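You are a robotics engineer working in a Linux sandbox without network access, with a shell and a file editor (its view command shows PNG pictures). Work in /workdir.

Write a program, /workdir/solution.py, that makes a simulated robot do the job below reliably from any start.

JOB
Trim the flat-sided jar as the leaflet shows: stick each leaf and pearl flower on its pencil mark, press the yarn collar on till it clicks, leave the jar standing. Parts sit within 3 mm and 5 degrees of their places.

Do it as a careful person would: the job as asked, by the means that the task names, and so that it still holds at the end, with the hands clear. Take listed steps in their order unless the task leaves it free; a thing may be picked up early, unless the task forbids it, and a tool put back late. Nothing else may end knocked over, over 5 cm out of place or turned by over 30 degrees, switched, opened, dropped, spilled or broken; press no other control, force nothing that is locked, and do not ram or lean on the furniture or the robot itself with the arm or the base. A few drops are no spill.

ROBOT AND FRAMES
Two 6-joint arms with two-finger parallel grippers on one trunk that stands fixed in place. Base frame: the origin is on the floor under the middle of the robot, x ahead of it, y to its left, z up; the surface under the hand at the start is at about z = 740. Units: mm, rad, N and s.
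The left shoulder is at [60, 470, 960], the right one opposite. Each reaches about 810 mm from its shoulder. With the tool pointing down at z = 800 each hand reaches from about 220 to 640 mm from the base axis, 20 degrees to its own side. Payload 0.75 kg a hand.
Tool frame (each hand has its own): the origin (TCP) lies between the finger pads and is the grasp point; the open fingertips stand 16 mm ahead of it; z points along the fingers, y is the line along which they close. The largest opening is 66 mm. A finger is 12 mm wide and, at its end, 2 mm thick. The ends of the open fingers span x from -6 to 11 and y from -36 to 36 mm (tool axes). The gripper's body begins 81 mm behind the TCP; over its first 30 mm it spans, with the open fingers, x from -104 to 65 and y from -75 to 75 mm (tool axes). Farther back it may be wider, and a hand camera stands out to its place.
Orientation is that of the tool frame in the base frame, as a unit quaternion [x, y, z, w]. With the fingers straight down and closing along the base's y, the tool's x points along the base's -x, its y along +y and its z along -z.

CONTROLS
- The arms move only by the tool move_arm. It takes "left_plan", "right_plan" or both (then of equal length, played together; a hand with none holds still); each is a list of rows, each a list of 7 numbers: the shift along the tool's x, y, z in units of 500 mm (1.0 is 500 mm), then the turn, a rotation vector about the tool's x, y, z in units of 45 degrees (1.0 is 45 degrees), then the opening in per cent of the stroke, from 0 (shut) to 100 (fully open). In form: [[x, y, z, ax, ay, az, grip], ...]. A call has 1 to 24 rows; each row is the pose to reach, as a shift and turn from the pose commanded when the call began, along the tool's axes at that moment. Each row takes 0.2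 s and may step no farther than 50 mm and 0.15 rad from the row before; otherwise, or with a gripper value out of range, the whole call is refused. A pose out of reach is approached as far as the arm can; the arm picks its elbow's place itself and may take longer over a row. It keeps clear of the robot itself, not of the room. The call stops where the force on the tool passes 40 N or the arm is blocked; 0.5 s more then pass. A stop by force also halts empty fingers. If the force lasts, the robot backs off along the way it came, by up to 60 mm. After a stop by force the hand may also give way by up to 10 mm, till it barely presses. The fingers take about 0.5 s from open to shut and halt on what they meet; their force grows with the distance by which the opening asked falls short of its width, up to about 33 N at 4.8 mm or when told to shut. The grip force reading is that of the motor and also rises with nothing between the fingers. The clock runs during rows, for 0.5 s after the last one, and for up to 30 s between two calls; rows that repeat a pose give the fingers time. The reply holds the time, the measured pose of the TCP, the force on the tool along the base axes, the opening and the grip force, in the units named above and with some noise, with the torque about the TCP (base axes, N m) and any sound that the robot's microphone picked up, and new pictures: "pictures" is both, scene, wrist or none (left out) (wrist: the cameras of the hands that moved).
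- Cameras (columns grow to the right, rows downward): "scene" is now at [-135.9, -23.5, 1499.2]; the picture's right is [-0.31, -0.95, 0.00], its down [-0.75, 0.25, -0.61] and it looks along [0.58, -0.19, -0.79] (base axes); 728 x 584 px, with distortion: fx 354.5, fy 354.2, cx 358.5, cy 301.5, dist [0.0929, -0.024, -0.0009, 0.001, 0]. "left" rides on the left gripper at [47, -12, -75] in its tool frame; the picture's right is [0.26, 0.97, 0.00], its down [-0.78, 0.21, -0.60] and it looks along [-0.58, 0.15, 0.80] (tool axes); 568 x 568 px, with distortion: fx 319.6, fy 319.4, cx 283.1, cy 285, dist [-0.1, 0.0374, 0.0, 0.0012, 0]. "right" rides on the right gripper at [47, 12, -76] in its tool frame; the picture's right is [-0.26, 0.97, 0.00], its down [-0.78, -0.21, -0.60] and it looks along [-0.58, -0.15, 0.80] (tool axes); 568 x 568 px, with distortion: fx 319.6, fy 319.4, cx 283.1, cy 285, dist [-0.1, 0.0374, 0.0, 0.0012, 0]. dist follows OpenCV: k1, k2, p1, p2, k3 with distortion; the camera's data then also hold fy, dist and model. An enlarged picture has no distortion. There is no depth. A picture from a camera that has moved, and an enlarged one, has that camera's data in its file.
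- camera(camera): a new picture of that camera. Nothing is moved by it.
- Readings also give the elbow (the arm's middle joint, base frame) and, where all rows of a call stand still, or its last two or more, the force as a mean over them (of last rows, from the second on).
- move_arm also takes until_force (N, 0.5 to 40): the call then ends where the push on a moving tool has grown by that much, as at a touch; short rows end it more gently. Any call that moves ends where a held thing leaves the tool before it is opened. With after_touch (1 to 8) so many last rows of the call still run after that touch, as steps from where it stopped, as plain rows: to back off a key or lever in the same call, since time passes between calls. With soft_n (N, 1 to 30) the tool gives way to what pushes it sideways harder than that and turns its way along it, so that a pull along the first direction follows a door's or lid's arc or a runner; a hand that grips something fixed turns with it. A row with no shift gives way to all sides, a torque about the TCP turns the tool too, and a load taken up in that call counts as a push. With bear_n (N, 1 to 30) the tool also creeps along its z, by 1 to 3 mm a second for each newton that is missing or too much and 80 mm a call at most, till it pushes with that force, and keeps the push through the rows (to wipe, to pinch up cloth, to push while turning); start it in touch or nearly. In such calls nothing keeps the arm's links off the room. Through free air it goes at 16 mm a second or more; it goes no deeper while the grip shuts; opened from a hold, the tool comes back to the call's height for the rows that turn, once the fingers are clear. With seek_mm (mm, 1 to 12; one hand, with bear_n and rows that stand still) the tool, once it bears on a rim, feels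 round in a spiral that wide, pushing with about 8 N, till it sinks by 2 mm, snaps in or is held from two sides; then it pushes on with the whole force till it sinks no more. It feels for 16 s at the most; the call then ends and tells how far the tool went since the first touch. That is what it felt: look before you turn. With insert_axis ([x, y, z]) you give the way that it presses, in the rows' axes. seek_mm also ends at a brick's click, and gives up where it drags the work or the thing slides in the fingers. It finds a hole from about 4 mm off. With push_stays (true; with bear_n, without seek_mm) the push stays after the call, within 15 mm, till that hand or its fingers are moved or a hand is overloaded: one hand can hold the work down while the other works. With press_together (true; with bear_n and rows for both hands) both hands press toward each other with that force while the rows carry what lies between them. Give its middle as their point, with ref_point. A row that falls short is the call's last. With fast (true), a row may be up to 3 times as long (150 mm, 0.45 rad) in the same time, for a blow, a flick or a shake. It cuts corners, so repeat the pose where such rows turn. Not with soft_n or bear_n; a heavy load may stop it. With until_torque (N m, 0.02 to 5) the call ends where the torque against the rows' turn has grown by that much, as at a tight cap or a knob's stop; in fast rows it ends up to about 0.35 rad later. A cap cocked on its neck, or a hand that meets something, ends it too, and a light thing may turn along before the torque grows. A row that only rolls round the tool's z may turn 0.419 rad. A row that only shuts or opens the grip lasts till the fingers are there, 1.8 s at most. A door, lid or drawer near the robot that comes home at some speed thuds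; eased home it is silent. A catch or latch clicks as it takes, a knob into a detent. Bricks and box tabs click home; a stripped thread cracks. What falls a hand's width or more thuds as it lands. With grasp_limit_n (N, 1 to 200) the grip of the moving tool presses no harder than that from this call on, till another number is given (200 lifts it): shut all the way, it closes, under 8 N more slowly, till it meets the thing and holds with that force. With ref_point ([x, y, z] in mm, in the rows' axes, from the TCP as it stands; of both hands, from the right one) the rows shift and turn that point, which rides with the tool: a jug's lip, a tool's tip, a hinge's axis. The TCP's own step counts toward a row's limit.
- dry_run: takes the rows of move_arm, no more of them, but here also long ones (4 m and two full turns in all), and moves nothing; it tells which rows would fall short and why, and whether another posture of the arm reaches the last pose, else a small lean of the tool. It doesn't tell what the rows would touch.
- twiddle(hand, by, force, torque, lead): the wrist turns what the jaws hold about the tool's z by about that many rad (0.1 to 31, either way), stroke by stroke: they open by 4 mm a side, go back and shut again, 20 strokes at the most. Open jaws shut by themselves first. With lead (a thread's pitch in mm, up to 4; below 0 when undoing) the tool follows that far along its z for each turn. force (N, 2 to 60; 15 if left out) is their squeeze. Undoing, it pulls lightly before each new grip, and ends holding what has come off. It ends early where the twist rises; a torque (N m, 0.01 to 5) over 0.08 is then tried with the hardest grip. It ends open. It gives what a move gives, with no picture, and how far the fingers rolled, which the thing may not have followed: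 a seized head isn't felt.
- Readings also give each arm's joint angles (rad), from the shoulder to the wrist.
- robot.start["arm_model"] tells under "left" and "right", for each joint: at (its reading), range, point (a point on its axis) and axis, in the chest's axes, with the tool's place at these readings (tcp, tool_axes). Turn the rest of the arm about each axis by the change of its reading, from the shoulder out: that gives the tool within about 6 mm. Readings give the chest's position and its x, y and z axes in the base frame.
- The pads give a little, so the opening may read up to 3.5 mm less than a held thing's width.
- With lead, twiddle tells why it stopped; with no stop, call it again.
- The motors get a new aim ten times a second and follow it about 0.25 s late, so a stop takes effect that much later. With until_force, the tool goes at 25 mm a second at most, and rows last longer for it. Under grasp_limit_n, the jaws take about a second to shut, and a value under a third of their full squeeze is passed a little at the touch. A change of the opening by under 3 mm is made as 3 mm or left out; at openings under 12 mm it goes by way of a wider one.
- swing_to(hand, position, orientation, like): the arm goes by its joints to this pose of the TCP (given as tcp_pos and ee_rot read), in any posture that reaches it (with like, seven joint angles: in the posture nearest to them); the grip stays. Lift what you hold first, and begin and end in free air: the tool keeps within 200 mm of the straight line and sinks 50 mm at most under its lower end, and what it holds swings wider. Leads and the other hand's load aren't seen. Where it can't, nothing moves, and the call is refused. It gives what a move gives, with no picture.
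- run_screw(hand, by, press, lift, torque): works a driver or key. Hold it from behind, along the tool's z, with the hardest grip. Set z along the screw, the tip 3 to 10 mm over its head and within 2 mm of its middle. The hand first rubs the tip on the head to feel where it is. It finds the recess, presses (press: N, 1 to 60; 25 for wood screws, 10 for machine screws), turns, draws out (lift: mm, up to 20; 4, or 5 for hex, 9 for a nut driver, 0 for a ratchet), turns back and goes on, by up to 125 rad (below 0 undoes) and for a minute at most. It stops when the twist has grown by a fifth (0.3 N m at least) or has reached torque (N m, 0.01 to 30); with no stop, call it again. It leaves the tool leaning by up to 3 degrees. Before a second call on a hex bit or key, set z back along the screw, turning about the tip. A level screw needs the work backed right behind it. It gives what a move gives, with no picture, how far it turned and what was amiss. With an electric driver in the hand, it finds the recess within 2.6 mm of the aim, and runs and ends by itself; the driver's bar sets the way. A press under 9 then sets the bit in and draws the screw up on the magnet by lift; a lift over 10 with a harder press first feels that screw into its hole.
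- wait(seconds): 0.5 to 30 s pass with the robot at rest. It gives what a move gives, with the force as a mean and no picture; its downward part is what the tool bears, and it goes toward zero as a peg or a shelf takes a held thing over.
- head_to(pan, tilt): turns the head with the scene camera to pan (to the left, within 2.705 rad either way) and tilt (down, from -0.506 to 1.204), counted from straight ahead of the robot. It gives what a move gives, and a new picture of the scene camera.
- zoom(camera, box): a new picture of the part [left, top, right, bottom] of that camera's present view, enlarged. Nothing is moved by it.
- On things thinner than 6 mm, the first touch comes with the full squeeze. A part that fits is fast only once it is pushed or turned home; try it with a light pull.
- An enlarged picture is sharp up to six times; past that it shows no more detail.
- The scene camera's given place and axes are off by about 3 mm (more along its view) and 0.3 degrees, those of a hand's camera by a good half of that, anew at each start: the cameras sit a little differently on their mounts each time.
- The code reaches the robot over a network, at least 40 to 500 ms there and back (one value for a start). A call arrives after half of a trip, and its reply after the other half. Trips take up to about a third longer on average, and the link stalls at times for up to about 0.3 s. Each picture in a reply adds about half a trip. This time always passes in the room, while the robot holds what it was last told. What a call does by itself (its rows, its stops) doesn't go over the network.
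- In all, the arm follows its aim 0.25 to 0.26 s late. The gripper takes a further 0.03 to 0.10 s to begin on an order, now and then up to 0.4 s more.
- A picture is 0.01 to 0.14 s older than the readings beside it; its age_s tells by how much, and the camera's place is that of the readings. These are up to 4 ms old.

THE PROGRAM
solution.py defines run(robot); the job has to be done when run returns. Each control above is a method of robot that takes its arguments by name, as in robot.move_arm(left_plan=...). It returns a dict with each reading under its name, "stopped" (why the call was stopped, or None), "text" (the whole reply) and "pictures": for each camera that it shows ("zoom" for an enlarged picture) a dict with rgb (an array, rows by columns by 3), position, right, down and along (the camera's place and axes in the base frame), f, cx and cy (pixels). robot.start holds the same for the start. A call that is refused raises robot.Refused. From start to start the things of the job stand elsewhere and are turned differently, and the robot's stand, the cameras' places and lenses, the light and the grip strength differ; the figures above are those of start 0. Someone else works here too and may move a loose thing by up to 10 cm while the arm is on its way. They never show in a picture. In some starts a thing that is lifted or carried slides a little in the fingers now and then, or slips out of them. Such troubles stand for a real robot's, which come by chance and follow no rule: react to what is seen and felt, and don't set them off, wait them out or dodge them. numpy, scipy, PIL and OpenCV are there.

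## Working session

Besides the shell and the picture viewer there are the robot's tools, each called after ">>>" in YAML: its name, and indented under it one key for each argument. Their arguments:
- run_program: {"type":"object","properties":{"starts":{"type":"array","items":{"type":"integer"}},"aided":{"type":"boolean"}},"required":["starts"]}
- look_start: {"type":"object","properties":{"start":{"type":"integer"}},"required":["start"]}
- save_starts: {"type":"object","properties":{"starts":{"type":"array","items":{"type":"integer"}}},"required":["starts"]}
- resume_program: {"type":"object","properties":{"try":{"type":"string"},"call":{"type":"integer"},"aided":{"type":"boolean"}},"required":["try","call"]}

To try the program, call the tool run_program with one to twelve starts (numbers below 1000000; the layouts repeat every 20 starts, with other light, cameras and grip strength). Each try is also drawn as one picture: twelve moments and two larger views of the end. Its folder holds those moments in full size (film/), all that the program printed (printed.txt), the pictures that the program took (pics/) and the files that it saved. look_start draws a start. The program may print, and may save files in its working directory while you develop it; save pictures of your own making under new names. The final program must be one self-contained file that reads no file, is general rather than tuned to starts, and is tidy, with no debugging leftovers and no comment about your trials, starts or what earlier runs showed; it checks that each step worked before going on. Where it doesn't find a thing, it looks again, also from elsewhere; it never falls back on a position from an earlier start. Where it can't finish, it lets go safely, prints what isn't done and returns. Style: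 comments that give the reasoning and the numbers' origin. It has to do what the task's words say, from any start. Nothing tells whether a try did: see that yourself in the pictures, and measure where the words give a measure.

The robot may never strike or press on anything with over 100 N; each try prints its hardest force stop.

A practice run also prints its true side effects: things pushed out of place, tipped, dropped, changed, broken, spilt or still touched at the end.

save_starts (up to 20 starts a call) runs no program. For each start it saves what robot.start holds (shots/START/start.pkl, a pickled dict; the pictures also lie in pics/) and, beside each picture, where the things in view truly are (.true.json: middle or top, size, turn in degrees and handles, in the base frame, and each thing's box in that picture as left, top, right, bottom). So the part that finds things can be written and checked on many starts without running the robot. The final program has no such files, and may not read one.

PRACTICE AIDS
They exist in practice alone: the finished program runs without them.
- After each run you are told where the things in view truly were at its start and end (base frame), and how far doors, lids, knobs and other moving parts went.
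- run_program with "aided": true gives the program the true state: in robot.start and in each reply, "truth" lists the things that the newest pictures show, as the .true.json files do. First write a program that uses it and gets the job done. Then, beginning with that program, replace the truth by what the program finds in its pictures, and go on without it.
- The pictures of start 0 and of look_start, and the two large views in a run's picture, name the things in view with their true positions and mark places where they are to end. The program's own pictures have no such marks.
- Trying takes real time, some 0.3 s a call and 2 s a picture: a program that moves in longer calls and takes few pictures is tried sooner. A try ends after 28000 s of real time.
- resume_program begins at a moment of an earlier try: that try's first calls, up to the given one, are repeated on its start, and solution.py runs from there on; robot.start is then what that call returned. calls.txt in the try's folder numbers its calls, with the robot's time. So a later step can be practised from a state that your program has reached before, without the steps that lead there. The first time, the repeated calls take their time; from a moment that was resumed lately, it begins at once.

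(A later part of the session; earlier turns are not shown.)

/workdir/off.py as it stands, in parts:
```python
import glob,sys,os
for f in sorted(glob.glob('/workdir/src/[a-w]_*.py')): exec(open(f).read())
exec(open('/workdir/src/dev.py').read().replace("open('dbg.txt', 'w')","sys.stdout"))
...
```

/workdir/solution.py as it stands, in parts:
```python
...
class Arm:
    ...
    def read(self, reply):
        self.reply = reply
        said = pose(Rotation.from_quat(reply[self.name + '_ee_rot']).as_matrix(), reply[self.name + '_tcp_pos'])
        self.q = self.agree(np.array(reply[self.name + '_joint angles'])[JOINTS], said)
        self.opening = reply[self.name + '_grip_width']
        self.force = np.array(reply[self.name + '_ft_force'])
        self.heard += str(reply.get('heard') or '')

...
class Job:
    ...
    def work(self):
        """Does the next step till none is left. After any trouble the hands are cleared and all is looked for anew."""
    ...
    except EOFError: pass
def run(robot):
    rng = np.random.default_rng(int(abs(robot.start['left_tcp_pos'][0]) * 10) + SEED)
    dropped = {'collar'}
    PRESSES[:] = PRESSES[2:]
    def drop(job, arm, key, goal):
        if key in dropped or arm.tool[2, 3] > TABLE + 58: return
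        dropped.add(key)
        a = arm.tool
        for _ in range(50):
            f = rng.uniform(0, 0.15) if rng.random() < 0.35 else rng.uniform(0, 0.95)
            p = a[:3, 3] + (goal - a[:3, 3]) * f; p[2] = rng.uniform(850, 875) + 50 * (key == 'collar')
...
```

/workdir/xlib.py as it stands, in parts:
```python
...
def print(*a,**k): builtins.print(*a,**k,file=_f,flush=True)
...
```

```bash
        while not any(thing.shape is shape for thing in table.things):
            if not spots:
                table.disproved.clear()
                raise Trouble('a part is not to be seen')
            spot = spots.pop(0)
            arm = self.left if spot[1] > 0 else self.right
            views = [V for V in (arm.view(spot, 270, lean) for lean in (-2, 10, 25))
                     if arm.postures([V]) is not None and table.clears(V, None)]
            if views:
                self.alone(arm).travel(views[0], OVER_JAR)
                picture = arm.look_at(spot, 115)
                for fallen in (False, True):
                    find_loose(picture, spot[:2], 115, table, {shape: 1}, fallen, sure=0.72)
        return min((thing for thing in table.things if thing.shape is shape),
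                   key=lambda thing: norm(gap(thing.T, place)[:2]))

    def others(self, part):
        """The poses of the things that could be taken for this one."""
        return [T for _, T in self.table.others(part)]

    def note_post(self, part):
        """The hand's camera tells better than the head's where the post under a part is."""
        for _, T in self.table.posts:
            if norm(gap(T, part.T)[:2]) < 14 and abs(gap(T, part.T)[2]) < 6 and abs(part.T[2, 2]) > 0.999:
                T[:2, 3] = part.T[:2, 3]

    def shows_face(self, shape, T, pictures):
        """Whether the side of a part that the pictures show, the first most squarely, is its face. Pearls mottle a
        flower by 0.06 to 0.2, its glued side is plain to 0.01. A leaf's face has the glitter of the first leaf on its
        post: that correlates by 0.5 to 1, the glued side by 0.3 at most."""
        dbg('   face?', [(facing(p, T), mottling(p, T) if shape is FLOWER else self.pattern is None or alike(self.pattern, glitter(p, T))) for p in pictures])
        if shape is FLOWER:
            return mottling(pictures[0], T) > 0.03
        square = pictures[:1] + [picture for picture in pictures[1:] if facing(picture, T) > 0.6]
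        return self.pattern is None or any(alike(self.pattern, glitter(picture, T)) > 0.45 for picture in square)

    def size_up(self, arm, part):
        """Looks at a part till three lines of sight agree on it, or three looks have found nothing within 24 mm, three
        times the head's error. Gives the mark of the best fit, the pose and the pictures that it rests on."""
        shape, middle = part.shape, part.middle
        guesses = [shape.posed(R, middle) for R in attitudes(shape, 12)]
        sights, best = [], (0, 0, part.T, [])
        for looks, V in enumerate(close_views(arm, self.table, part), 1):
            self.alone(arm).travel(V, self.over)
            picture = arm.look_at(middle, shape.radius + 26)
            found = [(score, apply(T, shape.middle)) for score, T in search(picture, shape, guesses, 24)
                     if score > 0.3 and all(norm(gap(T, other)[:2]) > 7 for other in self.others(part))]
            dbg('  look', self.robot.n, found[:2])
            for _, point in found[:1]:
                for group in [*combinations(sights, 1), *combinations(sights, 2)]:
                    centre, miss = crossing([*group, (picture, point)], middle)
                    pictures = [other for other, _ in group] + [picture]
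                    if miss < 2.6 + shape.cell:  # what the calibration's error and the search's step can explain
                        share, T = fit_freely(pictures, shape, centre)
                        dbg('   fit', len(pictures), apply(T, shape.middle), T[:3, 2], f'{miss:.1f} {share:.2f}')
                        best = max(best, (share + 0.25 * len(group), share, T, pictures), key=lambda option: option[0])
                sights.append((picture, point))
            if (len(best[3]) == 3 and best[1] > 0.85) or looks - len(sights) == 3:
                break
        return best[1:]

    def examine(self, arm, part):
        """Finds how a part lies, whichever way that is, and the boards' edges beside it. If it is well off the place
        that the looks were aimed at, they are taken again. The place counts as empty till the part is seen there."""
        shape, middle, table = part.shape, part.middle, self.table
        table.disproved.append(middle)
        share, part.T, pictures = self.size_up(arm, part)
        if norm(part.middle - middle) > (12 if share < 0.85 else 25):
            share, part.T, pictures = self.size_up(arm, part)
        if share < 0.65:
            raise Trouble('a part is not where it was')
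        table.disproved.pop()
        T = part.T
        pictures.sort(key=lambda picture: -abs(facing(picture, T)))
        if (T[2, 2] if shape is COLLAR else facing(pictures[0], T)) < 0:
            T = shape.turned_over(T)
        if shape is not COLLAR and not self.shows_face(shape, T, pictures):
            T = shape.turned_over(T)
        part.put(T, (3, 3, 2, 1.0 if shape is FLOWER else 0.1))
        self.note_post(part)
        table.boards = [Fit(pictures, BOARD, B, [5, 5, 0.1, 1e-3, 1e-3, 0.005], (2, 1, 0.5, 0.3)).T
                        for B in table.boards]
        dbg(' EXAMINED', self.robot.n, arm.name, shape.kind, part.middle, T[:3, 2], f'{heading(T):.0f} {share:.2f} {len(pictures)}')

    def hover_over(self, arm, part, T):
        """Hovers over the grip T on an examined part, and gives that grip as it should be by the look from there.
        Where a board or the jar hides the part from there, the fingers have to tell."""
        arm.travel(hovering(T), self.over + 40)
        picture = arm.look_at(part.middle, part.shape.radius + 12)
        fit = Fit([picture], part.shape, part.T, [2, 2, 1.2, 0.02, 0.02, 0.02], (6, *WIDE))
        moved = apply(fit.T, part.shape.middle) - part.middle
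        dbg('  over', self.robot.n, moved, fit.share)
        if fit.share > 0.7 and norm(moved) < 6:
            part.T = shift(*moved) @ part.T
            return shift(*moved) @ T
        ray = np.linspace(part.middle, picture.T[:3, 3], 20)[2:]
        if min(self.table.above_ground(ray).min(), self.table.off_bodies(ray, part).min()) > 6 and fit.share < 0.5:
            self.table.failed_grips.append(T)
            raise Trouble('a part is not where it was')
        return T

    def take_part(self, arm, part, T, opening):
        """Grips a part that the hand hovers over and has just seen, with the tool at T. 12 N is the least that the jaws
        keep to, a third of their squeeze; the collar needs it all, as it is pressed on in that grip."""
        arm.jaws(opening)
        self.distrust_neighbours(T, opening)
        reached, blocked = arm.approach(T, within=1.3)
        held = inv(reached) @ part.T
        held[1, 3] -= apply(held, part.shape.middle)[1]  # the closing jaws bring it to their middle
        if not blocked:
            arm.jaws(0, 200 if part.shape is COLLAR else 12)
            dbg('  took', self.robot.n, arm.opening, width(part.shape, held), held[:3, 3], arm.force)
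        if blocked or not holds(arm, part, held):
            arm.jaws(opening)
            self.table.failed_grips.append(T)
            raise Trouble('the fingers came down on something' if blocked else 'the fingers did not get the part alone')
        arm.held = (part, held)

    def put_down(self, arm, T):
        """Lets the held part go with the tool at T, opening wide enough for it to topple between the fingers."""
        part, held = arm.held
        arm.travel(hovering(T), self.over + 40)
        arm.approach(T, within=2.5)
        dbg('  put', self.robot.n, arm.opening, arm.force)
        arm.jaws(arm.opening + 16)
        arm.held = None
        part.put(T @ held, (5, 5, 3, 0.1))
        arm.move(hovering(T), step=10)

    def nudge(self, arm, part, start, end):
        """Pushes a part with the shut fingertips. It is then looked for halfway along their stroke."""
        dbg(' NUDGE', self.robot.n, arm.name, start[:3, 3], end[:3, 3], self.table.finger_room(start, part, 0))
        self.table.failed_grips.append(start)
        arm.jaws(0)
        arm.travel(hovering(start), self.over + 40)
        _, blocked = arm.approach(start, within=1.3)
        if not blocked:
            arm.move(end, step=4)
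            part.put(shift(*gap(start, end)[:3] / 2) @ part.T, (10, 10, 3, 0.5))
        arm.move(raised(arm.tool, 30), step=10)
        arm.jaws(66)

    def set_right(self, part, place):
        """Gets a part to lie flat and face up where its arm can take it to its place. Where it is beyond that arm's
        easy reach, the nearer arm fetches it; with the tool leaning, an arm gets at things up to 780 mm away."""
        owner, table = self.arms[part.shape is FLOWER], self.table
        for _ in range(7):
            far = {arm: norm((part.middle - arm.points[1])[:2]) for arm in self.arms}
            for arm in sorted((arm for arm in self.arms if far[arm] < 780),
                              key=lambda arm: max(far[arm], 590) - (arm is owner)):
                self.examine(arm, part)
                if arm is owner and part.T[2, 2] > 0.999:
                    direct = choose_grip(arm, table, part, part.T, place, WIDTHS[part.shape] + 14)
                    if direct and (direct[0] > 2 or norm(gap(part.T, place)[:3]) < 7):
                        return
                T, spot, opening = choose_regrip(arm, owner, table, part) or (None, None, None)
                stroke = (T is None or table.finger_room(T, part, opening) < 0) and choose_nudge(arm, table, part)
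                if stroke:
                    self.nudge(arm, part, *stroke)
                    break
                if T is not None:
                    dbg(' REGRIP', self.robot.n, arm.name, 'lean %.0f to %.0f' % tuple(np.degrees(np.arcsin([T[2, 0], spot[2, 0]]))), spot[:3, 3], round(opening), 'room', table.finger_room(T, part, opening))
                    table.failed_grips.append(T)  # should the part come to lie the same way, another grip is tried
                    arm.jaws(opening)
                    self.take_part(arm, part, self.hover_over(arm, part, T), opening)
                    self.put_down(arm, spot)
                    break
            else:
                raise Trouble('no hand can get at a part')
        raise Trouble('a part will not lie face up')

    def grip_for(self, arm, part, place):
        """The part's frame and the grip in it, for jaws that come with 7 mm to spare on each side."""
        found = choose_grip(arm, self.table, part, part.T, place, WIDTHS[part.shape] + 14)
        if found is None:
            raise Trouble(f'the {arm.name} arm cannot reach a part or its place')
        return found[1:]

    def look_with(self, arm, points):
        """A picture of the points, with the held part masked. It also tells whether that part has slid in the fingers.
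        They hide much of it, so only a clean fit and a slide beyond its error are believed; of a flower, too little
        shows at all. What is missed here is found when the part lies on its mark."""
        self.check_grip(arm)
        part, held = arm.held
        picture = arm.look_at(np.vstack([apply(arm.tool @ held, part.shape.cloud), points]), 6)
        if part.shape is not FLOWER:
            slack = 0.05 if part.shape is COLLAR else 0.003
            fit = recognise(picture, part.shape, arm.tool @ held, np.array([1, 1, 0.4, slack, slack, 0.06]), 6)
            slid = gap(arm.tool @ held, fit.T) if fit and fit.share > 0.95 else np.zeros(6)
            dbg('  in hand', self.robot.n, fit and (slid * [1, 1, 1, 57, 57, 57], round(fit.share, 2)))
            if norm(slid[:3]) > 2.6 or (part.shape is LEAF and abs(slid[5]) > 0.085):
                arm.held = (part, inv(arm.tool) @ fit.T)
        picture.hide(apply(arm.tool @ arm.held[1], part.shape.cloud * 1.15))
        return picture

    # ---- leaves and flowers

    def look_round(self, arm, part):
        """A slanted look, which with the one from above gives the part's height. Glitter may glare from one side."""
        for side in (0, 45, -45):
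            V = arm.view(part.T[:3, 3], 175, 30, side)
            if arm.posture(V) is not None:
                self.alone(arm).travel(V, self.over)
                if arm.see(part, others=self.others(part)):
                    self.note_post(part)
                    return
        raise Trouble('a part is not where it was')

    def hover_and_measure(self, arm, part, place):
        """Hovers over a part that lies face up, measures it from there and gives the grip in its frame."""
        shape = part.shape
        P, grip = self.grip_for(arm, part, place)
        arm.travel(hovering(P @ grip), OVER_PARTS)
        rest, picture = part.rest, arm.look_at(part.middle, shape.radius + 12)
        if arm.see(part, picture, self.others(part)) is None or part.rest is not rest:
            self.table.failed_grips.append(P @ grip)
            raise Trouble('a part is not where it was')
        if shape is LEAF and self.pattern is None:
            self.pattern = glitter(picture, part.T)
        # The looks tell which level it lies on, and that level is known better than they can measure it.
        level = LEVELS[abs(LEVELS - part.T[2, 3]).argmin()]
        dbg('  level', part.T[2, 3])
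        rest.prior[2, 3], rest.spread[2] = level + shape.middle[2], 0.4
        arm.locate(part)
        self.note_post(part)
        part.T = part.T @ pose(rot_z(shape.period * round(wrap(heading(P) - heading(part.T)) / shape.period)))
        return grip

    def rise(self, arm, T):
        """Straight up from T, slowly till the fingertips are past the part, and to where the camera sees it."""
        arm.follow(arm.solve([raised(T, 4), raised(T, 12), raised(T, 28), hovering(T)], arm.q))

    def set_part(self, arm, k, grip, aside):
        """Carries the held part to mark k, or so far `aside` of it, lets it go 0.4 mm over it and hovers there. It is
        not pressed yet, so it can still be moved. The jaws open little, as the leaves' tails are only 5 mm apart."""
        jar, part = self.jar, arm.held[0]
        for _ in range(2):
            before = jar.T
            arm.travel(hovering(jar.T @ MARKS[k] @ grip), OVER_PARTS)
            if arm.see(jar, self.look_with(arm, apply(jar.T @ MARKS[k], ring(34, 0)))) is None:
                raise Trouble('the jar is not where it was')
            if norm(gap(before, jar.T)[:3]) < 8:
                break
        T = jar.T @ MARKS[k] @ grip
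        lies = T @ arm.held[1]
        miss = gap(lies, jar.T @ MARKS[k] @ shift(*aside, 0))
        T = shift(*miss[:2], 0.4 + max(miss[2], -0.5)) @ about(T, lies[:3, 3], turn([0, 0, miss[5]]))
        arm.approach(T, within=0.9)
        self.check_grip(arm)
        dbg('  set', self.robot.n, arm.force)
        arm.jaws(WIDTHS[part.shape] + 4.5)
        arm.held = None
        part.put(jar.T @ MARKS[k], (3, 3, 0.3, 0.15))
        self.distrust_neighbours(T, WIDTHS[part.shape] + 4.5)
        self.rise(arm, T)

    def check_part(self, arm, part, k):
        """Where the part lies in the frame of mark k. Both it and the jar are taken from one picture, so the arm's
        errors drop out. The fingers may have shifted the jar, so it begins a new rest."""
        jar = self.jar
        jar.put(pose(jar.T[:3, :3], [*jar.T[:2, 3], TABLE + 50]), (3, 3, 0.3, 0.03))
        picture = arm.look_at(apply(jar.T @ MARKS[k], ring(42, 0)), 0)
        if arm.see(part, picture, self.others(part)) is None:
            raise Trouble('a part is not where it was put')
        picture.hide(apply(part.T, part.shape.cloud * 1.2))
        if arm.see(jar, picture) is None:
            raise Trouble('the jar is not where it was')
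        off = inv(jar.T @ MARKS[k]) @ part.T
        dbg(' OFF', k, off[:3, 3], heading(off))
        return off

    def press_part(self, arm, part, k, grip):
        """Presses on the part's middle with the shut fingertips, and sees that it has stayed within the task's limits.
        A press counts if it was felt, and at the height of the part's top."""
        top = part.T @ shift(0, 0, part.shape.cloud[:, 2].max()) @ grip
        arm.jaws(0)
        presses = []
        for force, rows in PRESSES:
            arm.approach(raised(top, 0.3), within=1.3)
            presses.append(arm.push(force, rows))
        dbg('  pressed', self.robot.n, [(pressed, gap(top, T)[:3]) for pressed, T in presses])
        self.rise(arm, top)
        off = self.check_part(arm, part, k)
        if not any(pressed > 5 and abs(gap(top, T)[2]) < 3.5 for pressed, T in presses):
            raise Trouble('a part was not pressed on')
        if norm(off[:2, 3]) > 2.9 or abs(wrap(heading(off), part.shape.period)) > 4.8:
            raise Trouble('a part slid from its mark when it was pressed')
        self.jar.shape.stuck[k] = MARKS[k] @ off
        self.table.things.remove(part)

    def stick(self, k):
        """Puts a part on mark k, again till it lies well, and presses it on."""
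        shape, arm = PARTS[k], self.arms[PARTS[k] is FLOWER]
        self.lay_jar()
        jar, part = self.jar, self.loose(shape, self.jar.T @ MARKS[k])
        dbg('STICK', k, self.robot.n, arm.reply['clock'])
        self.watch_jar(arm, jar.T @ MARKS[k] @ top_grip(0), always=False)
        if self.troubles:  # from then on, no part is trusted to lie face up
            self.set_right(part, jar.T @ MARKS[k])
        else:
            self.look_round(arm, part)
        grip = self.hover_and_measure(arm, part, jar.T @ MARKS[k])
        off = inv(jar.T @ MARKS[k]) @ part.T
        if norm(off[:2, 3]) < 6:
            off = self.check_part(arm, part, k)
        for tries, (far, turned) in enumerate(GOOD_ENOUGH, 1):
            if norm(off[:2, 3]) < far and abs(wrap(heading(off), shape.period)) < turned:
                break
            if tries == len(GOOD_ENOUGH):
                raise Trouble('a part will not lie on its mark')
            # Part of a miss comes back each time, so half of it is aimed off. Along the pads it stems from where the
            # part was picked up, and so holds only for parts that are fetched from a board.
            fetched = part.T[2, 3] < TABLE + 40
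            self.take_part(arm, part, part.T @ grip, WIDTHS[shape] + (14 if fetched else 4.5))
            self.set_part(arm, k, grip, -arm.habit * [fetched, 1])
            off = self.check_part(arm, part, k)
            arm.habit += 0.45 * np.clip(off[:2, 3], -2.5, 2.5) * [fetched, 1]
        self.press_part(arm, part, k, grip)

    def distrust_neighbours(self, T, opening):
        """A push of 2 N from the side shears a stuck part off without moving it, and that is too little to feel. So
        one that a finger passes within 6 mm, its aim's error and sway, is to be pressed again."""
        points = apply(inv(self.jar.T) @ T, fingers(opening))
        self.doubted |= {k for k, there in self.jar.shape.stuck.items() if PARTS[k].distance(there, points).min() < 6}
        dbg('  doubted', [(k, round(PARTS[k].distance(there, points).min(), 1)) for k, there in self.jar.shape.stuck.items()][-3:])

    def unstick(self, k):
        """Counts the part on mark k as loose again."""
        self.doubted.discard(k)
        self.table.things.append(Thing(PARTS[k], self.jar.T @ self.jar.shape.stuck.pop(k), (3, 3, 0.3, 0.15)))

    def check_trim(self):
        """With the jar standing, a part that did not stick has fallen off. One that no view shows counts as such."""
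        jar, missing = self.jar, None
        for arm in self.arms[::-1]:
            for V in self.jar_views(arm)[:3]:
                self.alone(arm).travel(V, OVER_JAR)
                picture = arm.look_at(apply(jar.T, jar.shape.cloud), 20)
                fit = arm.see(jar, picture)
                if fit is None:
                    raise Trouble('the jar is not where it was')
                if not fit.face_shown:
                    continue
                fits = {k: Fit([picture], PARTS[k], jar.T @ jar.shape.stuck[k], [1, 1, 1, 0.02, 0.02, 0.02],
                               (3, 2, 1, 0.7)) for k in missing or jar.shape.stuck}
                dbg('  trim', self.robot.n, [(k, round(f.share, 2), round(f.pearls, 2)) for k, f in fits.items()])
                missing = [k for k, fit in fits.items() if not fit.good]
                if not missing:
                    return
        if missing:
            for k in missing:
                del jar.shape.stuck[k]
            raise Trouble('a part has come off the jar')

    # ---- the collar

    def push_till_click(self, arm, forces):
        """Pushes ever harder, over the 6 to 30 N that such fits take, and no more once the click is heard."""
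        for force in forces:
            if not self.collar_on:
                arm.push(force, rows=2)
                dbg('  push', force, arm.tool[:3, 3], arm.heard)
                self.collar_on = 'snap' in arm.heard or 'click' in arm.heard
        if self.collar_on:
            self.jar.shape.neck = WIDTHS[COLLAR]

    def bring_collar(self, arm, collar):
        """Slips the collar over the neck and presses it down while it is still held. 20 mm over its seat it is just
        clear of the neck; if it stops more than 8 mm short of the seat, it has caught on the rim."""
        jar = self.jar
        P, grip = self.grip_for(arm, collar, jar.T @ SEAT)
        arm.jaws(66)
        collar.T = P
        self.take_part(arm, collar, self.hover_over(arm, collar, P @ grip), 66)
        for _ in range(3):
            arm.travel(hovering(jar.T @ SEAT @ grip, COLLAR), OVER_JAR + 10)
            if arm.see(jar, self.look_with(arm, apply(jar.T, jar.shape.cloud))) is None:
                raise Trouble('the jar is not where it was')
            T = jar.T @ SEAT @ grip
            T = shift(*gap(T @ arm.held[1], jar.T @ SEAT)[:3]) @ T
            arm.approach(raised(T, 20), within=1.0)
            self.check_grip(arm)
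            arm.move(raised(T, 1), step=4)
            dbg('  on neck', gap(T, arm.tool)[:3], arm.force, arm.heard)
            if gap(T, arm.tool)[2] < 8:
                break
            arm.move(raised(T, 30), step=8)
        else:
            raise Trouble('the collar will not go over the neck')
        self.push_till_click(arm, (12, 18, 24, 29))
        arm.jaws(66)
        arm.held = None
        arm.move(raised(T, 40), step=8)

    def press_collar(self):
        """Stands the jar up and gets the collar home on it."""
        self.stand_jar()
        self.hand_over_jar()
        arm, jar, table = self.left, self.jar, self.table
        dbg('COLLAR', self.robot.n, arm.reply['clock'])
        self.watch_jar(arm, jar.T @ neck_grip(0, 90))
        seat = jar.T @ SEAT
        # The survey masks the jar, so a collar that it did not find is first looked for on the neck.
        if not any(thing.shape is COLLAR for thing in table.things) and not table.ruled_out(seat[:3, 3]):
            table.things.append(Thing(COLLAR, raised(seat, 5), (3, 3, 5, 0.1)))
        collar = self.loose(COLLAR, seat)
        self.set_right(collar, seat)
        arm.heard = ''
        if norm(gap(collar.T, seat)[:3]) > 7:
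            self.bring_collar(arm, collar)
        if not self.collar_on:  # it is on the neck but not home: the fingertips, 45 mm apart, push on its top
            collar.T = jar.T @ SEAT
            T = collar.T @ self.grip_for(arm, collar, collar.T)[1]
            arm.travel(raised(T, 40), OVER_JAR + 10)
            arm.jaws(45)
            arm.approach(raised(T, 14), within=1.5)
            self.push_till_click(arm, (20, 26, 31))
            arm.move(raised(T, 40), step=10)
        table.things.remove(collar)
        if not self.collar_on:
            raise Trouble('the collar did not click')

    # ---- the whole

    def let_go(self, arm):
        """Sets down what the hand may still hold, opens it and draws it back. A part goes to a free spot, the jar back
        to where it was taken; the opening tells whether either is still there."""
        thing, held = arm.held or (None, None)
        if thing and thing.shape in WIDTHS and arm.opening > 2:
            arm.move(raised(arm.tool, max(0, self.over - arm.tool[2, 3])))
            leans = (np.degrees(np.arcsin(arm.tool[2, 0])), 0)
            spots = (choose_spot(arm, arm, self.table, thing, held, lean) for lean in leans)
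            spot = next((spot for spot in spots if spot is not None), None)
            if spot is None:
                raise Trouble('there is no room to put a part down')
            self.put_down(arm, spot)
        elif thing and arm.opening > 20:
            taken = thing.T @ inv(held)
            if norm(gap(taken, arm.tool)[:3]) > 8:
                arm.move(raised(arm.tool, 15))
                arm.move(raised(taken, arm.tool[2, 3] - taken[2, 3] if is_upright(arm.tool @ held) else 15))
                arm.move(taken, step=5)
            arm.jaws(60)
        arm.held = None
        if arm.grip == 0 and arm.opening > 1.5:
            arm.jaws(arm.opening + 10)
        if not arm.parked and arm.tool[2, 3] < self.over:
            T = backed(arm.tool)
            arm.move(T if arm.posture(T) is not None else raised(arm.tool, 30), step=12)

    def left_to_do(self):
        names = ['left leaf', 'middle leaf', 'right leaf', 'upper left flower', 'upper right flower',
                 'lower left flower', 'lower right flower']
        return ([name for k, name in enumerate(names) if self.jar is None or k not in self.jar.shape.stuck]
                + ['collar'] * (not self.collar_on) + ['leaving the jar standing'] * (not self.finished))

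    def next_step(self):
        """The first mark in the leaflet's order that is bare or doubted, then the collar, then a last look at the trim.
        A loose part on the jar is settled before its neighbour is pressed again, as it may be gripped once more."""
        stuck = self.jar.shape.stuck
        on_jar = any(thing.shape in PARTS and thing.T[2, 3] > TABLE + 45 for thing in self.table.things)
        due = [k for k in range(len(PARTS)) if k not in stuck or (k in self.doubted and not on_jar)]
        if due:
            if due[0] in stuck:
                self.unstick(due[0])
            self.stick(due[0])
        elif not self.collar_on:
            self.press_collar()
        else:
            self.stand_jar()
            self.finished = True
        self.table.disproved.clear()
        self.table.failed_grips.clear()

    def work(self):
        """Does the next step till none is left. After any trouble, be it a refused call or a fit that breaks down, the
        hands are cleared and all is looked for anew, with the head turned another way each time. It gives up when
        one step has failed from each of those three ways three times, or after four times the 11 steps of the job."""
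        troubles, fresh = self.troubles, False
        for _ in range(45):
            if not self.left_to_do() or troubles.count(self.left_to_do()) == 9:
                break
            try:
                if not fresh:
                    for arm in self.arms:
                        self.let_go(arm)
                    self.survey(pan=(0, 0.15, -0.15)[len(troubles) % 3])
                    fresh = True
                self.next_step()
            except Exception as trouble:
                dbg(type(trouble) is Trouble or __import__('traceback').format_exc())
                print('Looking again:', trouble)
                dbg('TROUBLE', self.robot.n, trouble)
                troubles.append(self.left_to_do())
                fresh = False
        for arm in self.arms:
            for clear in (self.let_go, Arm.park):
                try:
                    clear(arm)
                except Exception as trouble:
                    print('While clearing the hands:', trouble)
        print('Not done: ' + ', '.join(self.left_to_do()) if self.left_to_do() else 'The jar is trimmed.')
        dbg('END', self.robot.n, self.left.reply['clock'], np.degrees(self.left.offsets), np.degrees(self.right.offsets))


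EOF
cd /workdir; cat > /tmp/e.py <<'EOF'
from ed import *
sub('fin/g_job.py', """        \"\"\"The pads give, so the opening reads up to 3.5 mm under the width of what is held; that width is known to
        1 mm, and a thing that sits askew is a little wider.\"\"\"
        if not holds(arm, *arm.held):""", """        if not arm.holds(*arm.held):""")
sub('fin/g_job.py', "not holds(arm, part, held)", "not arm.holds(part, held)")
sub('fin/e_plan.py', """def width(shape, held):
    \"\"\"The width between the jaws of a thing that has this pose in the tool's frame.\"\"\"
    return shape.neck if isinstance(shape, Jar) else np.ptp(apply(held, shape.cloud)[:, 1])


""", "")
sub('fin/c_shapes.py', """def attitudes(shape, step):""", """def width(shape, held):
    \"\"\"The width between the jaws of a thing that has this pose in the tool's frame.\"\"\"
    return shape.neck if isinstance(shape, Jar) else np.ptp(apply(held, shape.cloud)[:, 1])


def attitudes(shape, step):""")
sub('fin/d_arm.py', """    def camera_at(self, q):""", """    def holds(self, thing, held):
        \"\"\"Whether the opening suits a thing at this pose in the tool's frame. The pads give, so it reads up to 3.5 mm
        under the width, which is known to 1 mm; a thing that sits askew is a little wider.\"\"\"
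        return -4.5 < self.opening - width(thing.shape, held) < 3.5

    def camera_at(self, q):""")
EOF
PYTHONPATH=.:$PYTHONPATH python3 /tmp/e.py
cat > cmp.py <<'EOF'
# cmp.py DIR_A DIR_B : logic differences, function by function, without comments, docstrings and dbg calls
import ast,glob,sys,difflib
class S(ast.NodeTransformer):
    def visit_Expr(s,n):
        if isinstance(n.value,ast.Constant) or ast.unparse(n).startswith('dbg('): return None
        return n
def items(d):
    t=S().visit(ast.parse(''.join(open(f).read() for f in sorted(glob.glob(d+'/[a-w]_*.py'))))); out={}
    for n in t.body:
        if isinstance(n,ast.ClassDef):
            for m in n.body: out[n.name+'.'+(getattr(m,'name',None) or ast.unparse(m)[:8])]=ast.unparse(m)
        else: out[getattr(n,'name',None) or ast.unparse(n).split(' =')[0]]=ast.unparse(n)
    return out
A,B=items(sys.argv[1]),items(sys.argv[2])
for k in sorted(set(A)|set(B)):
    a,b=A.get(k,''),B.get(k,'')
    if a!=b:
        print('##',k)
        for l in difflib.unified_diff(a.split('\n'),b.split('\n'),lineterm='',n=0):
            if l[:2] not in('--','++','@@') and l.strip('+- '): print(l[0],l[1:].strip()[:210])
EOF
python3 cmp.py src fin
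```

```text
## Arm.approach
- def approach(self, T, within=1.0):
+ def approach(self, T, within):
## Arm.find_mount
- return share > 0.6
## Arm.holds
+ def holds(self, thing, held):
+ return -4.5 < self.opening - width(thing.shape, held) < 3.5
## Arm.locate
- thing.T = pose(turn([0, 0, local[5]]) @ middle[:3, :3], middle[:3, 3] + local[:3]) @ shift(*-thing.shape.middle)
+ middle = pose(turn([0, 0, local[5]]) @ middle[:3, :3], middle[:3, 3] + local[:3])
+ thing.T = middle @ shift(*-thing.shape.middle)
## Arm.look
- def look(self, box=None):
- if box is None:
- picture = Picture(self.robot.camera(camera=self.name)['pictures'][self.name], self.cast)
- else:
- picture = Picture(self.robot.zoom(camera=self.name, box=box)['pictures']['zoom'], self.cast)
+ def look(self, box):
+ picture = Picture(self.robot.zoom(camera=self.name, box=box)['pictures']['zoom'], self.cast)
## Arm.posture
- if q is None or q[4] < 0.3 or (apply(self.fk(q)[0], BODY) < [205, np.inf, 836]).all(1).any():
+ if q is None or q[4] < 0.3 or (apply(self.fk(q)[0], BODY) < PLATFORM).all(1).any():
## Arm.postures
- if q is None or (self.spare(q) < [0.045, 0.045, 0.045, 0.2, 0.045, 0.2]).any() or (qs and abs(q - qs[-1]).max() > 1.3):
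+ if q is None or (self.spare(q) < [0.045, 0.045, 0.045, 0.2, 0.045, 0.2]).any():
+ return None
+ if qs and abs(q - qs[-1]).max() > 1.3:
## Arm.push
- def push(self, force, ramp=8):
+ def push(self, force, rows):
- self.send([aim + more * min(row / ramp, 1) for row in range(1, ramp + 4)])
+ self.send([aim + more * min(row / rows, 1) for row in range(1, rows + 4)])
## Arm.travel
- n = int(np.ceil(max(norm((last - first)[:3]) / 35, (last - first)[3] * abs(goal - self.q).max() / 0.1)))
+ leg = last - first
+ n = int(np.ceil(max(norm(leg[:3]) / 35, leg[3] * abs(goal - self.q).max() / 0.1)))
## BED
- BED = outline(-40, 40, -50, 135)
+ BED = rectangle(-40, 40, -50, 135)
## FOOT
- FOOT = outline(-38, 38, -50, 0)[:, [0, 2, 1]]
+ FOOT = rectangle(-38, 38, -50, 0)[:, [0, 2, 1]]
## Jar.__init__
- super().__init__(apply(self.UPRIGHT, np.vstack([rounded(38 - i, 25 - i, 9.5 - i, v) for v, i in levels])), BLUE, 1.6, 0.6)
+ cloud = np.vstack([rounded(38 - inset, 25 - inset, 9.5 - inset, height) for height, inset in levels])
+ super().__init__(apply(self.UPRIGHT, cloud), BLUE, 1.6, 0.6)
## Jar.edges
- outline = outline[np.linalg.norm(np.cross(outline[:, 3:6], sight), axis=1) > 0.3 * np.linalg.norm(sight, axis=1)]
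+ across = np.linalg.norm(np.cross(outline[:, 3:6], sight), axis=1)
+ outline = outline[across > 0.3 * np.linalg.norm(sight, axis=1)]
## Job.carry_jar
- for (to, angle), arm in [(hop, arm) for hop in hops for arm in self.arms[::-1]]:
+ for (to, angle), arm in product(hops, self.arms[::-1]):
## Job.carry_to_bed
- goal = rising(bed)[-1] if is_upright(J) else bed @ shift(0, 0, -25) @ pose(rot_y(-upper_side(J))) @ shift(0, 0, 25)
+ if is_upright(J):
+ goal = rising(bed)[-1]
+ else:
+ goal = bed @ shift(0, 0, -25) @ pose(rot_y(-upper_side(J))) @ shift(0, 0, 25)
## Job.check_grip
- thing, held = arm.held
- if not -4.5 < arm.opening - width(thing.shape, held) < 3.5:
+ if not arm.holds(*arm.held):
## Job.check_trim
- for k in missing or ():
- del jar.shape.stuck[k]
+ for k in missing:
+ del jar.shape.stuck[k]
## Job.hand_over_jar
- if norm((apply(self.jar.T, NECK) - self.left.points[1])[:2]) < 582:
+ if norm((apply(self.jar.T, NECK) - self.left.points[1])[:2]) < REACH_NECK + 2:
## Job.hover_and_measure
+ def hover_and_measure(self, arm, part, place):
+ shape = part.shape
+ P, grip = self.grip_for(arm, part, place)
+ arm.travel(hovering(P @ grip), OVER_PARTS)
+ rest, picture = (part.rest, arm.look_at(part.middle, shape.radius + 12))
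+ if arm.see(part, picture, self.others(part)) is None or part.rest is not rest:
+ self.table.failed_grips.append(P @ grip)
+ raise Trouble('a part is not where it was')
+ if shape is LEAF and self.pattern is None:
+ self.pattern = glitter(picture, part.T)
+ level = LEVELS[abs(LEVELS - part.T[2, 3]).argmin()]
+ rest.prior[2, 3], rest.spread[2] = (level + shape.middle[2], 0.4)
+ arm.locate(part)
+ self.note_post(part)
+ part.T = part.T @ pose(rot_z(shape.period * round(wrap(heading(P) - heading(part.T)) / shape.period)))
+ return grip
## Job.hover_over
- fit = Fit([picture], part.shape, part.T, [2, 2, 1.2, 0.02, 0.02, 0.02], (6, 4, 2.5, 1.5, 1, 0.7))
+ fit = Fit([picture], part.shape, part.T, [2, 2, 1.2, 0.02, 0.02, 0.02], (6, *WIDE))
## Job.lay_jar
- elif is_upright(self.jar.T):
+ continue
+ if is_upright(self.jar.T):
- fits = beyond_reach(self.arms, J) < -5 and self.table.room(bed).min() > 3 and (self.table.within(bed[BED[:, 1] < 100]).min() > 0) and (tipping(self.right, J, [70]) is not None)
- self.tip_jar() if fits else self.carry_to_bed()
- else:
- self.tip_jar()
+ if not (beyond_reach(self.arms, J) < -5 and self.table.room(bed).min() > 3 and (self.table.within(bed[BED[:, 1] < 100]).min() > 0) and (tipping(self.right, J, [70]) is not None)):
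+ self.carry_to_bed()
+ continue
+ self.tip_jar()
## Job.left_to_do
- names = ['leaf'] * 3 + ['flower'] * 4
- return [f'{name} {k + 1}' for k, name in enumerate(names) if self.jar is None or k not in self.jar.shape.stuck] + ['the collar'] * (not self.collar_on) + ['leaving the jar standing'] * (not self.finished)
+ names = ['left leaf', 'middle leaf', 'right leaf', 'upper left flower', 'upper right flower', 'lower left flower', 'lower right flower']
+ return [name for k, name in enumerate(names) if self.jar is None or k not in self.jar.shape.stuck] + ['collar'] * (not self.collar_on) + ['leaving the jar standing'] * (not self.finished)
## Job.let_go
- spots = (choose_spot(arm, arm, self.table, thing, held, lean) for lean in (np.degrees(np.arcsin(arm.tool[2, 0])), 0))
+ leans = (np.degrees(np.arcsin(arm.tool[2, 0])), 0)
+ spots = (choose_spot(arm, arm, self.table, thing, held, lean) for lean in leans)
## Job.look_round
- return self.note_post(part)
+ self.note_post(part)
+ return
## Job.press_part
- for force, ramp in PRESSES:
+ for force, rows in PRESSES:
- presses.append(arm.push(force, ramp))
+ presses.append(arm.push(force, rows))
## Job.push_till_click
- pressed, T = arm.push(force, ramp=2)
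+ arm.push(force, rows=2)
## Job.set_part
- held = arm.held[1]
- lies = T @ held
+ lies = T @ arm.held[1]
## Job.stick
- P, grip = self.grip_for(arm, part, jar.T @ MARKS[k])
- arm.travel(hovering(P @ grip), OVER_PARTS)
- rest, picture = (part.rest, arm.look_at(part.middle, shape.radius + 12))
- if arm.see(part, picture, self.others(part)) is None or part.rest is not rest:
- self.table.failed_grips.append(P @ grip)
- raise Trouble('a part is not where it was')
- if shape is LEAF and self.pattern is None:
- self.pattern = glitter(picture, part.T)
- level = LEVELS[abs(LEVELS - part.T[2, 3]).argmin()]
- rest.prior[2, 3], rest.spread[2] = (level + shape.middle[2], 0.4)
- arm.locate(part)
- self.note_post(part)
- part.T = part.T @ pose(rot_z(shape.period * round(wrap(heading(P) - heading(part.T)) / shape.period)))
+ grip = self.hover_and_measure(arm, part, jar.T @ MARKS[k])
## Job.survey
- table.posts = table.posts or [(POSTS[thing.shape], pose(rot_z(heading(thing.T)), [*thing.middle[:2], TABLE + 30])) for thing in table.things if thing.shape in PARTS]
+ table.posts = table.posts or [(POSTS[thing.shape], pose(rot_z(heading(thing.T)), [*thing.middle[:2], LEVELS[2]])) for thing in table.things if thing.shape in PARTS]
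## Job.take_part
- if blocked or not -4.5 < arm.opening - width(part.shape, held) < 3.5:
+ if blocked or not arm.holds(part, held):
- raise Trouble('the fingers came down on something' if blocked else 'the fingers did not close on the part alone')
+ raise Trouble('the fingers came down on something' if blocked else 'the fingers did not get the part alone')
## Job.tip_jar
- return self.carry_to_bed()
+ self.carry_to_bed()
+ return
## Job.work
- for clear in (lambda: self.let_go(arm), arm.park):
+ for clear in (self.let_go, Arm.park):
- clear()
+ clear(arm)
## MARKS
- MARKS = [pose(rot_z(angle), (u, v, 0)) for u, v, angle in [(-19.5, 80, 112), (0, 83, 90), (19.5, 80, 68), (-16.5, 44, 90), (16.5, 44, 90), (-16.5, 19, 90), (16.5, 19, 90)]]
+ MARKS = [pose(rot_z(angle), (x, y, 0)) for x, y, angle in [(-19.5, 80, 112), (0, 83, 90), (19.5, 80, 68), (-16.5, 44, 90), (16.5, 44, 90), (-16.5, 19, 90), (16.5, 19, 90)]]
## PLATFORM
+ PLATFORM = np.array([205, np.inf, 836])
## Picture.tints
- self.blurred[key] = cv2.GaussianBlur(cv2.merge([b - r - self.cast, 2 * g - r - b, (r + g + b) / 3]), (0, 0), 2 ** (key / 2))
+ tints = cv2.merge([b - r - self.cast, 2 * g - r - b, (r + g + b) / 3])
+ self.blurred[key] = cv2.GaussianBlur(tints, (0, 0), 2 ** (key / 2))
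## REACH_MARKS, REACH_NECK
+ REACH_MARKS, REACH_NECK = (592, 580)
## Table.off_things
- return np.min([np.linalg.norm(points[..., :2] - thing.T[:2, 3], axis=-1) - thing.shape.radius for thing in self.things] + [np.full(points.shape[:-1], 999.0)], 0)
+ return np.min([np.linalg.norm(points[..., :2] - thing.T[:2, 3], axis=-1) - thing.shape.radius for thing in self.things] + [np.full(points.shape[:-1], np.inf)], 0)
## beyond_reach
- return np.linalg.norm((marks - shoulders)[..., :2], axis=-1).max(-1) - 592
+ return np.linalg.norm((marks - shoulders)[..., :2], axis=-1).max(-1) - REACH_MARKS
## choose_bed
- spare = np.min([table.room(bed).min(1), table.within(bed[:, BED[:, 1] < 100]).min(1), -beyond_reach(arms, J, spots), 605 - np.linalg.norm((spots + apply(J, NECK) - arms[1].points[1])[:, :2], axis=1)], 0)
+ neck = np.linalg.norm((spots + apply(J, NECK) - arms[1].points[1])[:, :2], axis=1)
+ spare = np.min([table.room(bed).min(1), table.within(bed[:, BED[:, 1] < 100]).min(1), -beyond_reach(arms, J, spots), 605 - neck], 0)
## choose_grip
- options.append((0.6 * abs(lean) - 5 * room + abs(first[0, 5]) + abs(end[0, 5]) + 40 / spare, room, P, grip))
+ cost = 0.6 * abs(lean) - 5 * room + abs(first[0, 5]) + abs(end[0, 5]) + 40 / spare
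+ options.append((cost, room, P, grip))
## choose_meeting
- spare = np.min([table.room(foot).min(1), table.within(foot).min(1), 580 - reach], 0)
+ spare = np.min([table.room(foot).min(1), table.within(foot).min(1), REACH_NECK - reach], 0)
## choose_nudge
- cloud = apply(part.T, part.shape.cloud)
- floor, options = (cloud[:, 2].min(), [])
+ cloud = apply(part.T, part.shape.cloud) - part.middle
+ floor, options = (part.middle[2] + cloud[:, 2].min(), [])
- start = (((cloud - part.middle) @ forward).min() - 9) * forward + share * ((cloud - part.middle) @ across).max() * across
- stroke = [shift(*(part.middle + start + gone * forward)[:2], 0) @ top_grip(floor + 1.5, way + turned) for gone in (0, 10, 20, 30)]
+ start = part.middle + ((cloud @ forward).min() - 9) * forward + share * (cloud @ across).max() * across
+ stroke = [shift(*(start + gone * forward)[:2], 0) @ top_grip(floor + 1.5, way + turned) for gone in (0, 10, 20, 30)]
## close_views
- for lean, side in [(lean, side) for lean in (-14, -2, 12, 26, 42) for side in range(-150, 151, 30)]:
+ for lean, side in product((-14, -2, 12, 26, 42), range(-150, 151, 30)):
## finger_outline
- uv, along, outward = np.moveaxis(picture.pixels(apply(inv(mount), np.array(rows))), 1, 0)
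- normal = (along - uv)[:, ::-1] * [1, -1]
+ uv, ahead, outward = np.moveaxis(picture.pixels(apply(inv(mount), np.array(rows))), 1, 0)
+ normal = (ahead - uv)[:, ::-1] * [1, -1]
## fit_freely
- options.append((fit.share + bonus, shift(0, 0, sink) @ fit.T) if abs(sink) < 5 else (fit.share + bonus - 0.1, fit.T))
+ options.append((fit.share + bonus, raised(fit.T, sink)) if abs(sink) < 5 else (fit.share + bonus - 0.1, fit.T))
## fit_mount
+ def misses(x, found):
+ out = []
+ for (picture, opening), (edge, seen) in zip(views, found):
+ uv, normal = finger_outline(picture, moved(x), opening)
+ out.append(((edge - uv) * normal).sum(1)[seen])
+ return np.concatenate(out)
- def misses(x):
- out = []
- for (picture, opening), (edge, seen) in zip(views, found):
- uv, normal = finger_outline(picture, moved(x), opening)
- out.append(((edge - uv) * normal).sum(1)[seen])
- return np.concatenate(out)
- x = least_squares(lambda x: np.r_[misses(x) / 0.5, x / spread], x, x_scale=spread, loss='soft_l1').x
- return (moved(x), (abs(misses(x)) < 1).sum() / (48 * len(views)))
+ x = least_squares(lambda x: np.r_[misses(x, found) / 0.5, x / spread], x, x_scale=spread, loss='soft_l1').x
+ return (moved(x), (abs(misses(x, found)) < 1).sum() / (48 * len(views)))
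## outline
- def outline(left, right, low, high):
- return along(np.array([(left, low, 0), (right, low, 0), (right, high, 0), (left, high, 0)], float), 44, 0, 0)[:, :3]
## recognise
- guesses = spun(expected, shape, [0] if shape is FLOWER else angles[abs(angles) < 8 + 170 * spread[5]])
+ angles = angles[abs(angles) < 8 + 3 * np.degrees(spread[5])]
+ guesses = spun(expected, shape, [0] if shape is FLOWER else angles)
## rectangle
+ def rectangle(left, right, low, high):
+ corners = np.array([(left, low, 0), (right, low, 0), (right, high, 0), (left, high, 0)], float)
+ return along(corners, 44, 0, 0)[:, :3]
## resting
- u, v, _ = apply(inv(table.jar.T), on_jar)
- if table.jar.T[2, 2] > 0.9 and abs(u) < 32 and (2 < v < 107) and (not table.ruled_out(on_jar)):
+ x, y, _ = apply(inv(table.jar.T), on_jar)
+ if table.jar.T[2, 2] > 0.9 and abs(x) < 32 and (2 < y < 107) and (not table.ruled_out(on_jar)):
## scan
- if picture.inside(picture.project(apply(there[0], shape.middle)), -tile / 2 / picture.grain(there[0][:3, 3])):
+ margin = -tile / 2 / picture.grain(there[0][:3, 3])
+ if picture.inside(picture.project(apply(there[0], shape.middle)), margin):
- if all((norm(apply(T, shape.middle) - apply(other, shape.middle)) > 0.7 * shape.radius for _, other in distinct)):
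+ place = apply(T, shape.middle)
+ if all((norm(place - apply(other, shape.middle)) > 0.7 * shape.radius for _, other in distinct)):
## slide
- return np.array([sum((maps[way, kind][n + y - m:n + y + m + 1, n + x - m:n + x + m + 1] for x, y, way, kind in o if max(abs(x), abs(y)) <= n - m)) / len(o) + np.zeros((2 * m + 1,) * 2, np.float32) for o in outl
+ nothing = np.zeros((2 * m + 1,) * 2, np.float32)
+ return np.array([sum((maps[way, kind][n + y - m:n + y + m + 1, n + x - m:n + x + m + 1] for x, y, way, kind in o if max(abs(x), abs(y)) <= n - m)) / len(o) + nothing for o in outlines])
## tipping
- for lean, aside in [(lean, aside) for lean in leans for aside in (0, -12, 12, -22, 22, -33, 33)]:
+ for lean, aside in product(leans, (0, -12, 12, -22, 22, -33, 33)):
```

```bash
cd /workdir && cat m2.txt | cut -c1-170 | tail -8; pgrep -f mock3 ; cp -r src old/src_069b && cp fin/*.py src/ && mv fin old/fin_0 && cat > final.py <<'EOF'
# builds the final solution.py: src without the dbg lines
import glob,re,ast,builtins,symtable
text=''.join(open(f).read() for f in sorted(glob.glob('/workdir/src/[a-w]_*.py')))
text=re.sub(r'(?m)^ *dbg\(.*\n','',text)+'def run(robot):\n    Job(robot).work()\n'
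open('/workdir/solution.py','w').write(text)
tree=ast.parse(text)
for i,l in enumerate(text.split('\n'),1):
    if len(l)>120 or 'dbg' in l or l!=l.rstrip(): print(i,len(l),l[:150])
top=symtable.symtable(text,'s','exec'); known={s.get_name() for s in top.get_symbols() if s.is_assigned() or s.is_imported() or s.is_namespace()}|set(dir(builtins))
used=set()
def walk(t):
    for s in t.get_symbols():
        if s.is_referenced(): used.add(s.get_name())
        if s.is_global() and s.get_name() not in known: print('undefined',s.get_name(),t.get_name())
    for c in t.get_children(): walk(c)
walk(top)
attrs={n.attr for n in ast.walk(tree) if isinstance(n,ast.Attribute) and isinstance(n.ctx,ast.Load)}
print('unused globals',[n for n in known-set(dir(builtins)) if n not in used])
print('unused methods',[m.name for c in tree.body if isinstance(c,ast.ClassDef) for m in c.body if isinstance(m,ast.FunctionDef) and m.name not in attrs and m.name[0]!='_'])
print('unused attrs',{n.attr for n in ast.walk(tree) if isinstance(n,ast.Attribute) and isinstance(n.ctx,ast.Store)}-attrs)
for f in ast.walk(tree):
    if isinstance(f,ast.FunctionDef):
        st={n.id for n in ast.walk(f) if isinstance(n,ast.Name) and isinstance(n.ctx,ast.Store)}|{a.arg for a in f.args.args}
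        ld={n.id for n in ast.walk(f) if isinstance(n,ast.Name) and isinstance(n.ctx,ast.Load)}
        if st-ld-{'_','self'}: print('unused local',f.name,st-ld-{'_','self'})
        if st&(known-set(dir(builtins))): print('shadows',f.name,st&(known-set(dir(builtins))))
print(len(text.split('\n')),'lines')
EOF
python3 final.py
```

```text
1 leaf-down [356.0, 61.0, 742.0] OK 340 leaflet -138 [332.  -2.] 25 the left arm fell short: slipped Rl 0 to -72 Rl 45 to -66 Tr Cr[332.  -2.] Rl 0 to -45 []
2 leaf-down [410.0, 164.0, 760.0] OK 337 leaflet -150 [368.  -2.] 40 the left arm fell short: slipped Rl 38 to -66 Rl 38 to -66 Rl 45 to -66 Tr Cr[368.  -2.] []
3 leaf-down [356.0, 291.0, 760.0] OK 345 leaflet -150 [368.  -2.] 35 the left arm fell short: slipped Rl 38 to -66 Rl 38 to -66 Rl 45 to -66 Tr Cr[368.  -2.] []
leaf-down 10 / 10 125s l -15>52;l 51>-66; |l 0>-72;l 45>-66;l 0>-45; |l 38>-66;l 38>-66;l 45>-66; |l 38>-66;l 38>-66;l 45>-66; |l 38>-66;l 45>-66; |l 51>-66; |l 45>-66; |
leaf-edge 10 / 10 153s l -15>-66; |l 0>-66;l 0>-45; |l 30>-60; |l 30>-60; |l -15>52; |l 30>-60; |l 0>52; |l 15>-66; |l 0>-66; |l 0>52;
flower-down 10 / 10 127s r 45>-66; |r 45>-66;l 0>-45; |r 51>-66; |r 45>-66; |r 45>-66; |r 45>-66; |r 51>-66; |r 45>-66; |r 45>-66; |r 45>-66;
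14161
1739 121         table.posts = table.posts or [(POSTS[thing.shape], pose(rot_z(heading(thing.T)), [*thing.middle[:2], LEVELS[2]]))
unused globals ['run']
unused methods []
unused attrs set()
shadows skew {'v'}
shadows turn {'w'}
shadows shift {'y', 'x', 'z'}
shadows norm {'v'}
shadows finger_outline {'side'}
shadows between_fingers {'side'}
shadows fit_mount {'x'}
shadows ring {'z'}
shadows rounded {'z'}
shadows lens {'z'}
shadows flatten {'x', 'z'}
shadows standing {'y', 'x'}
shadows lying {'y', 'x'}
shadows ramp {'x'}
shadows slide {'side', 'y', 'x'}
shadows search {'y', 'x'}
shadows scan {'xs', 'half', 'x', 'y'}
shadows measure {'side', 'width'}
shadows glitter {'y', 'x'}
shadows spun {'angle'}
shadows fingers {'side', 'x'}
shadows on_pads {'x', 'z'}
shadows gliding {'angle'}
shadows beyond_reach {'part'}
shadows choose_bed {'y', 'x'}
shadows carrying {'angle'}
shadows close_views {'side', 'part'}
shadows choose_grip {'part'}
shadows choose_spot {'part'}
shadows closing_ways {'x', 'y', 'part', 'side', 'z'}
shadows choose_regrip {'part'}
shadows choose_nudge {'part'}
shadows resting {'y', 'x'}
shadows find_loose {'half'}
shadows pixels {'y', 'x'}
shadows box {'half'}
shadows moved {'x'}
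shadows darkness {'x'}
shadows misses {'x'}
shadows edges {'z'}
shadows edges {'part'}
shadows __init__ {'width', 'x', 'angle', 'part'}
shadows view {'side'}
shadows landmark {'x'}
shadows calibrate {'x'}
shadows lay_out {'xs'}
shadows off_leaflet {'y', 'x', 'z'}
shadows clears {'part'}
shadows finger_room {'part'}
shadows find_boards {'angle'}
shadows find_leaflet {'angle'}
shadows survey {'part'}
shadows carry_jar {'angle'}
shadows others {'part'}
shadows note_post {'part'}
shadows size_up {'part'}
shadows examine {'part'}
shadows hover_over {'part'}
shadows take_part {'part'}
shadows put_down {'part'}
shadows nudge {'part'}
shadows set_right {'part'}
shadows grip_for {'part'}
shadows look_with {'part'}
shadows look_round {'side', 'part'}
shadows hover_and_measure {'part'}
shadows set_part {'part'}
shadows check_part {'part'}
shadows press_part {'part'}
shadows stick {'part'}
2392 lines
```

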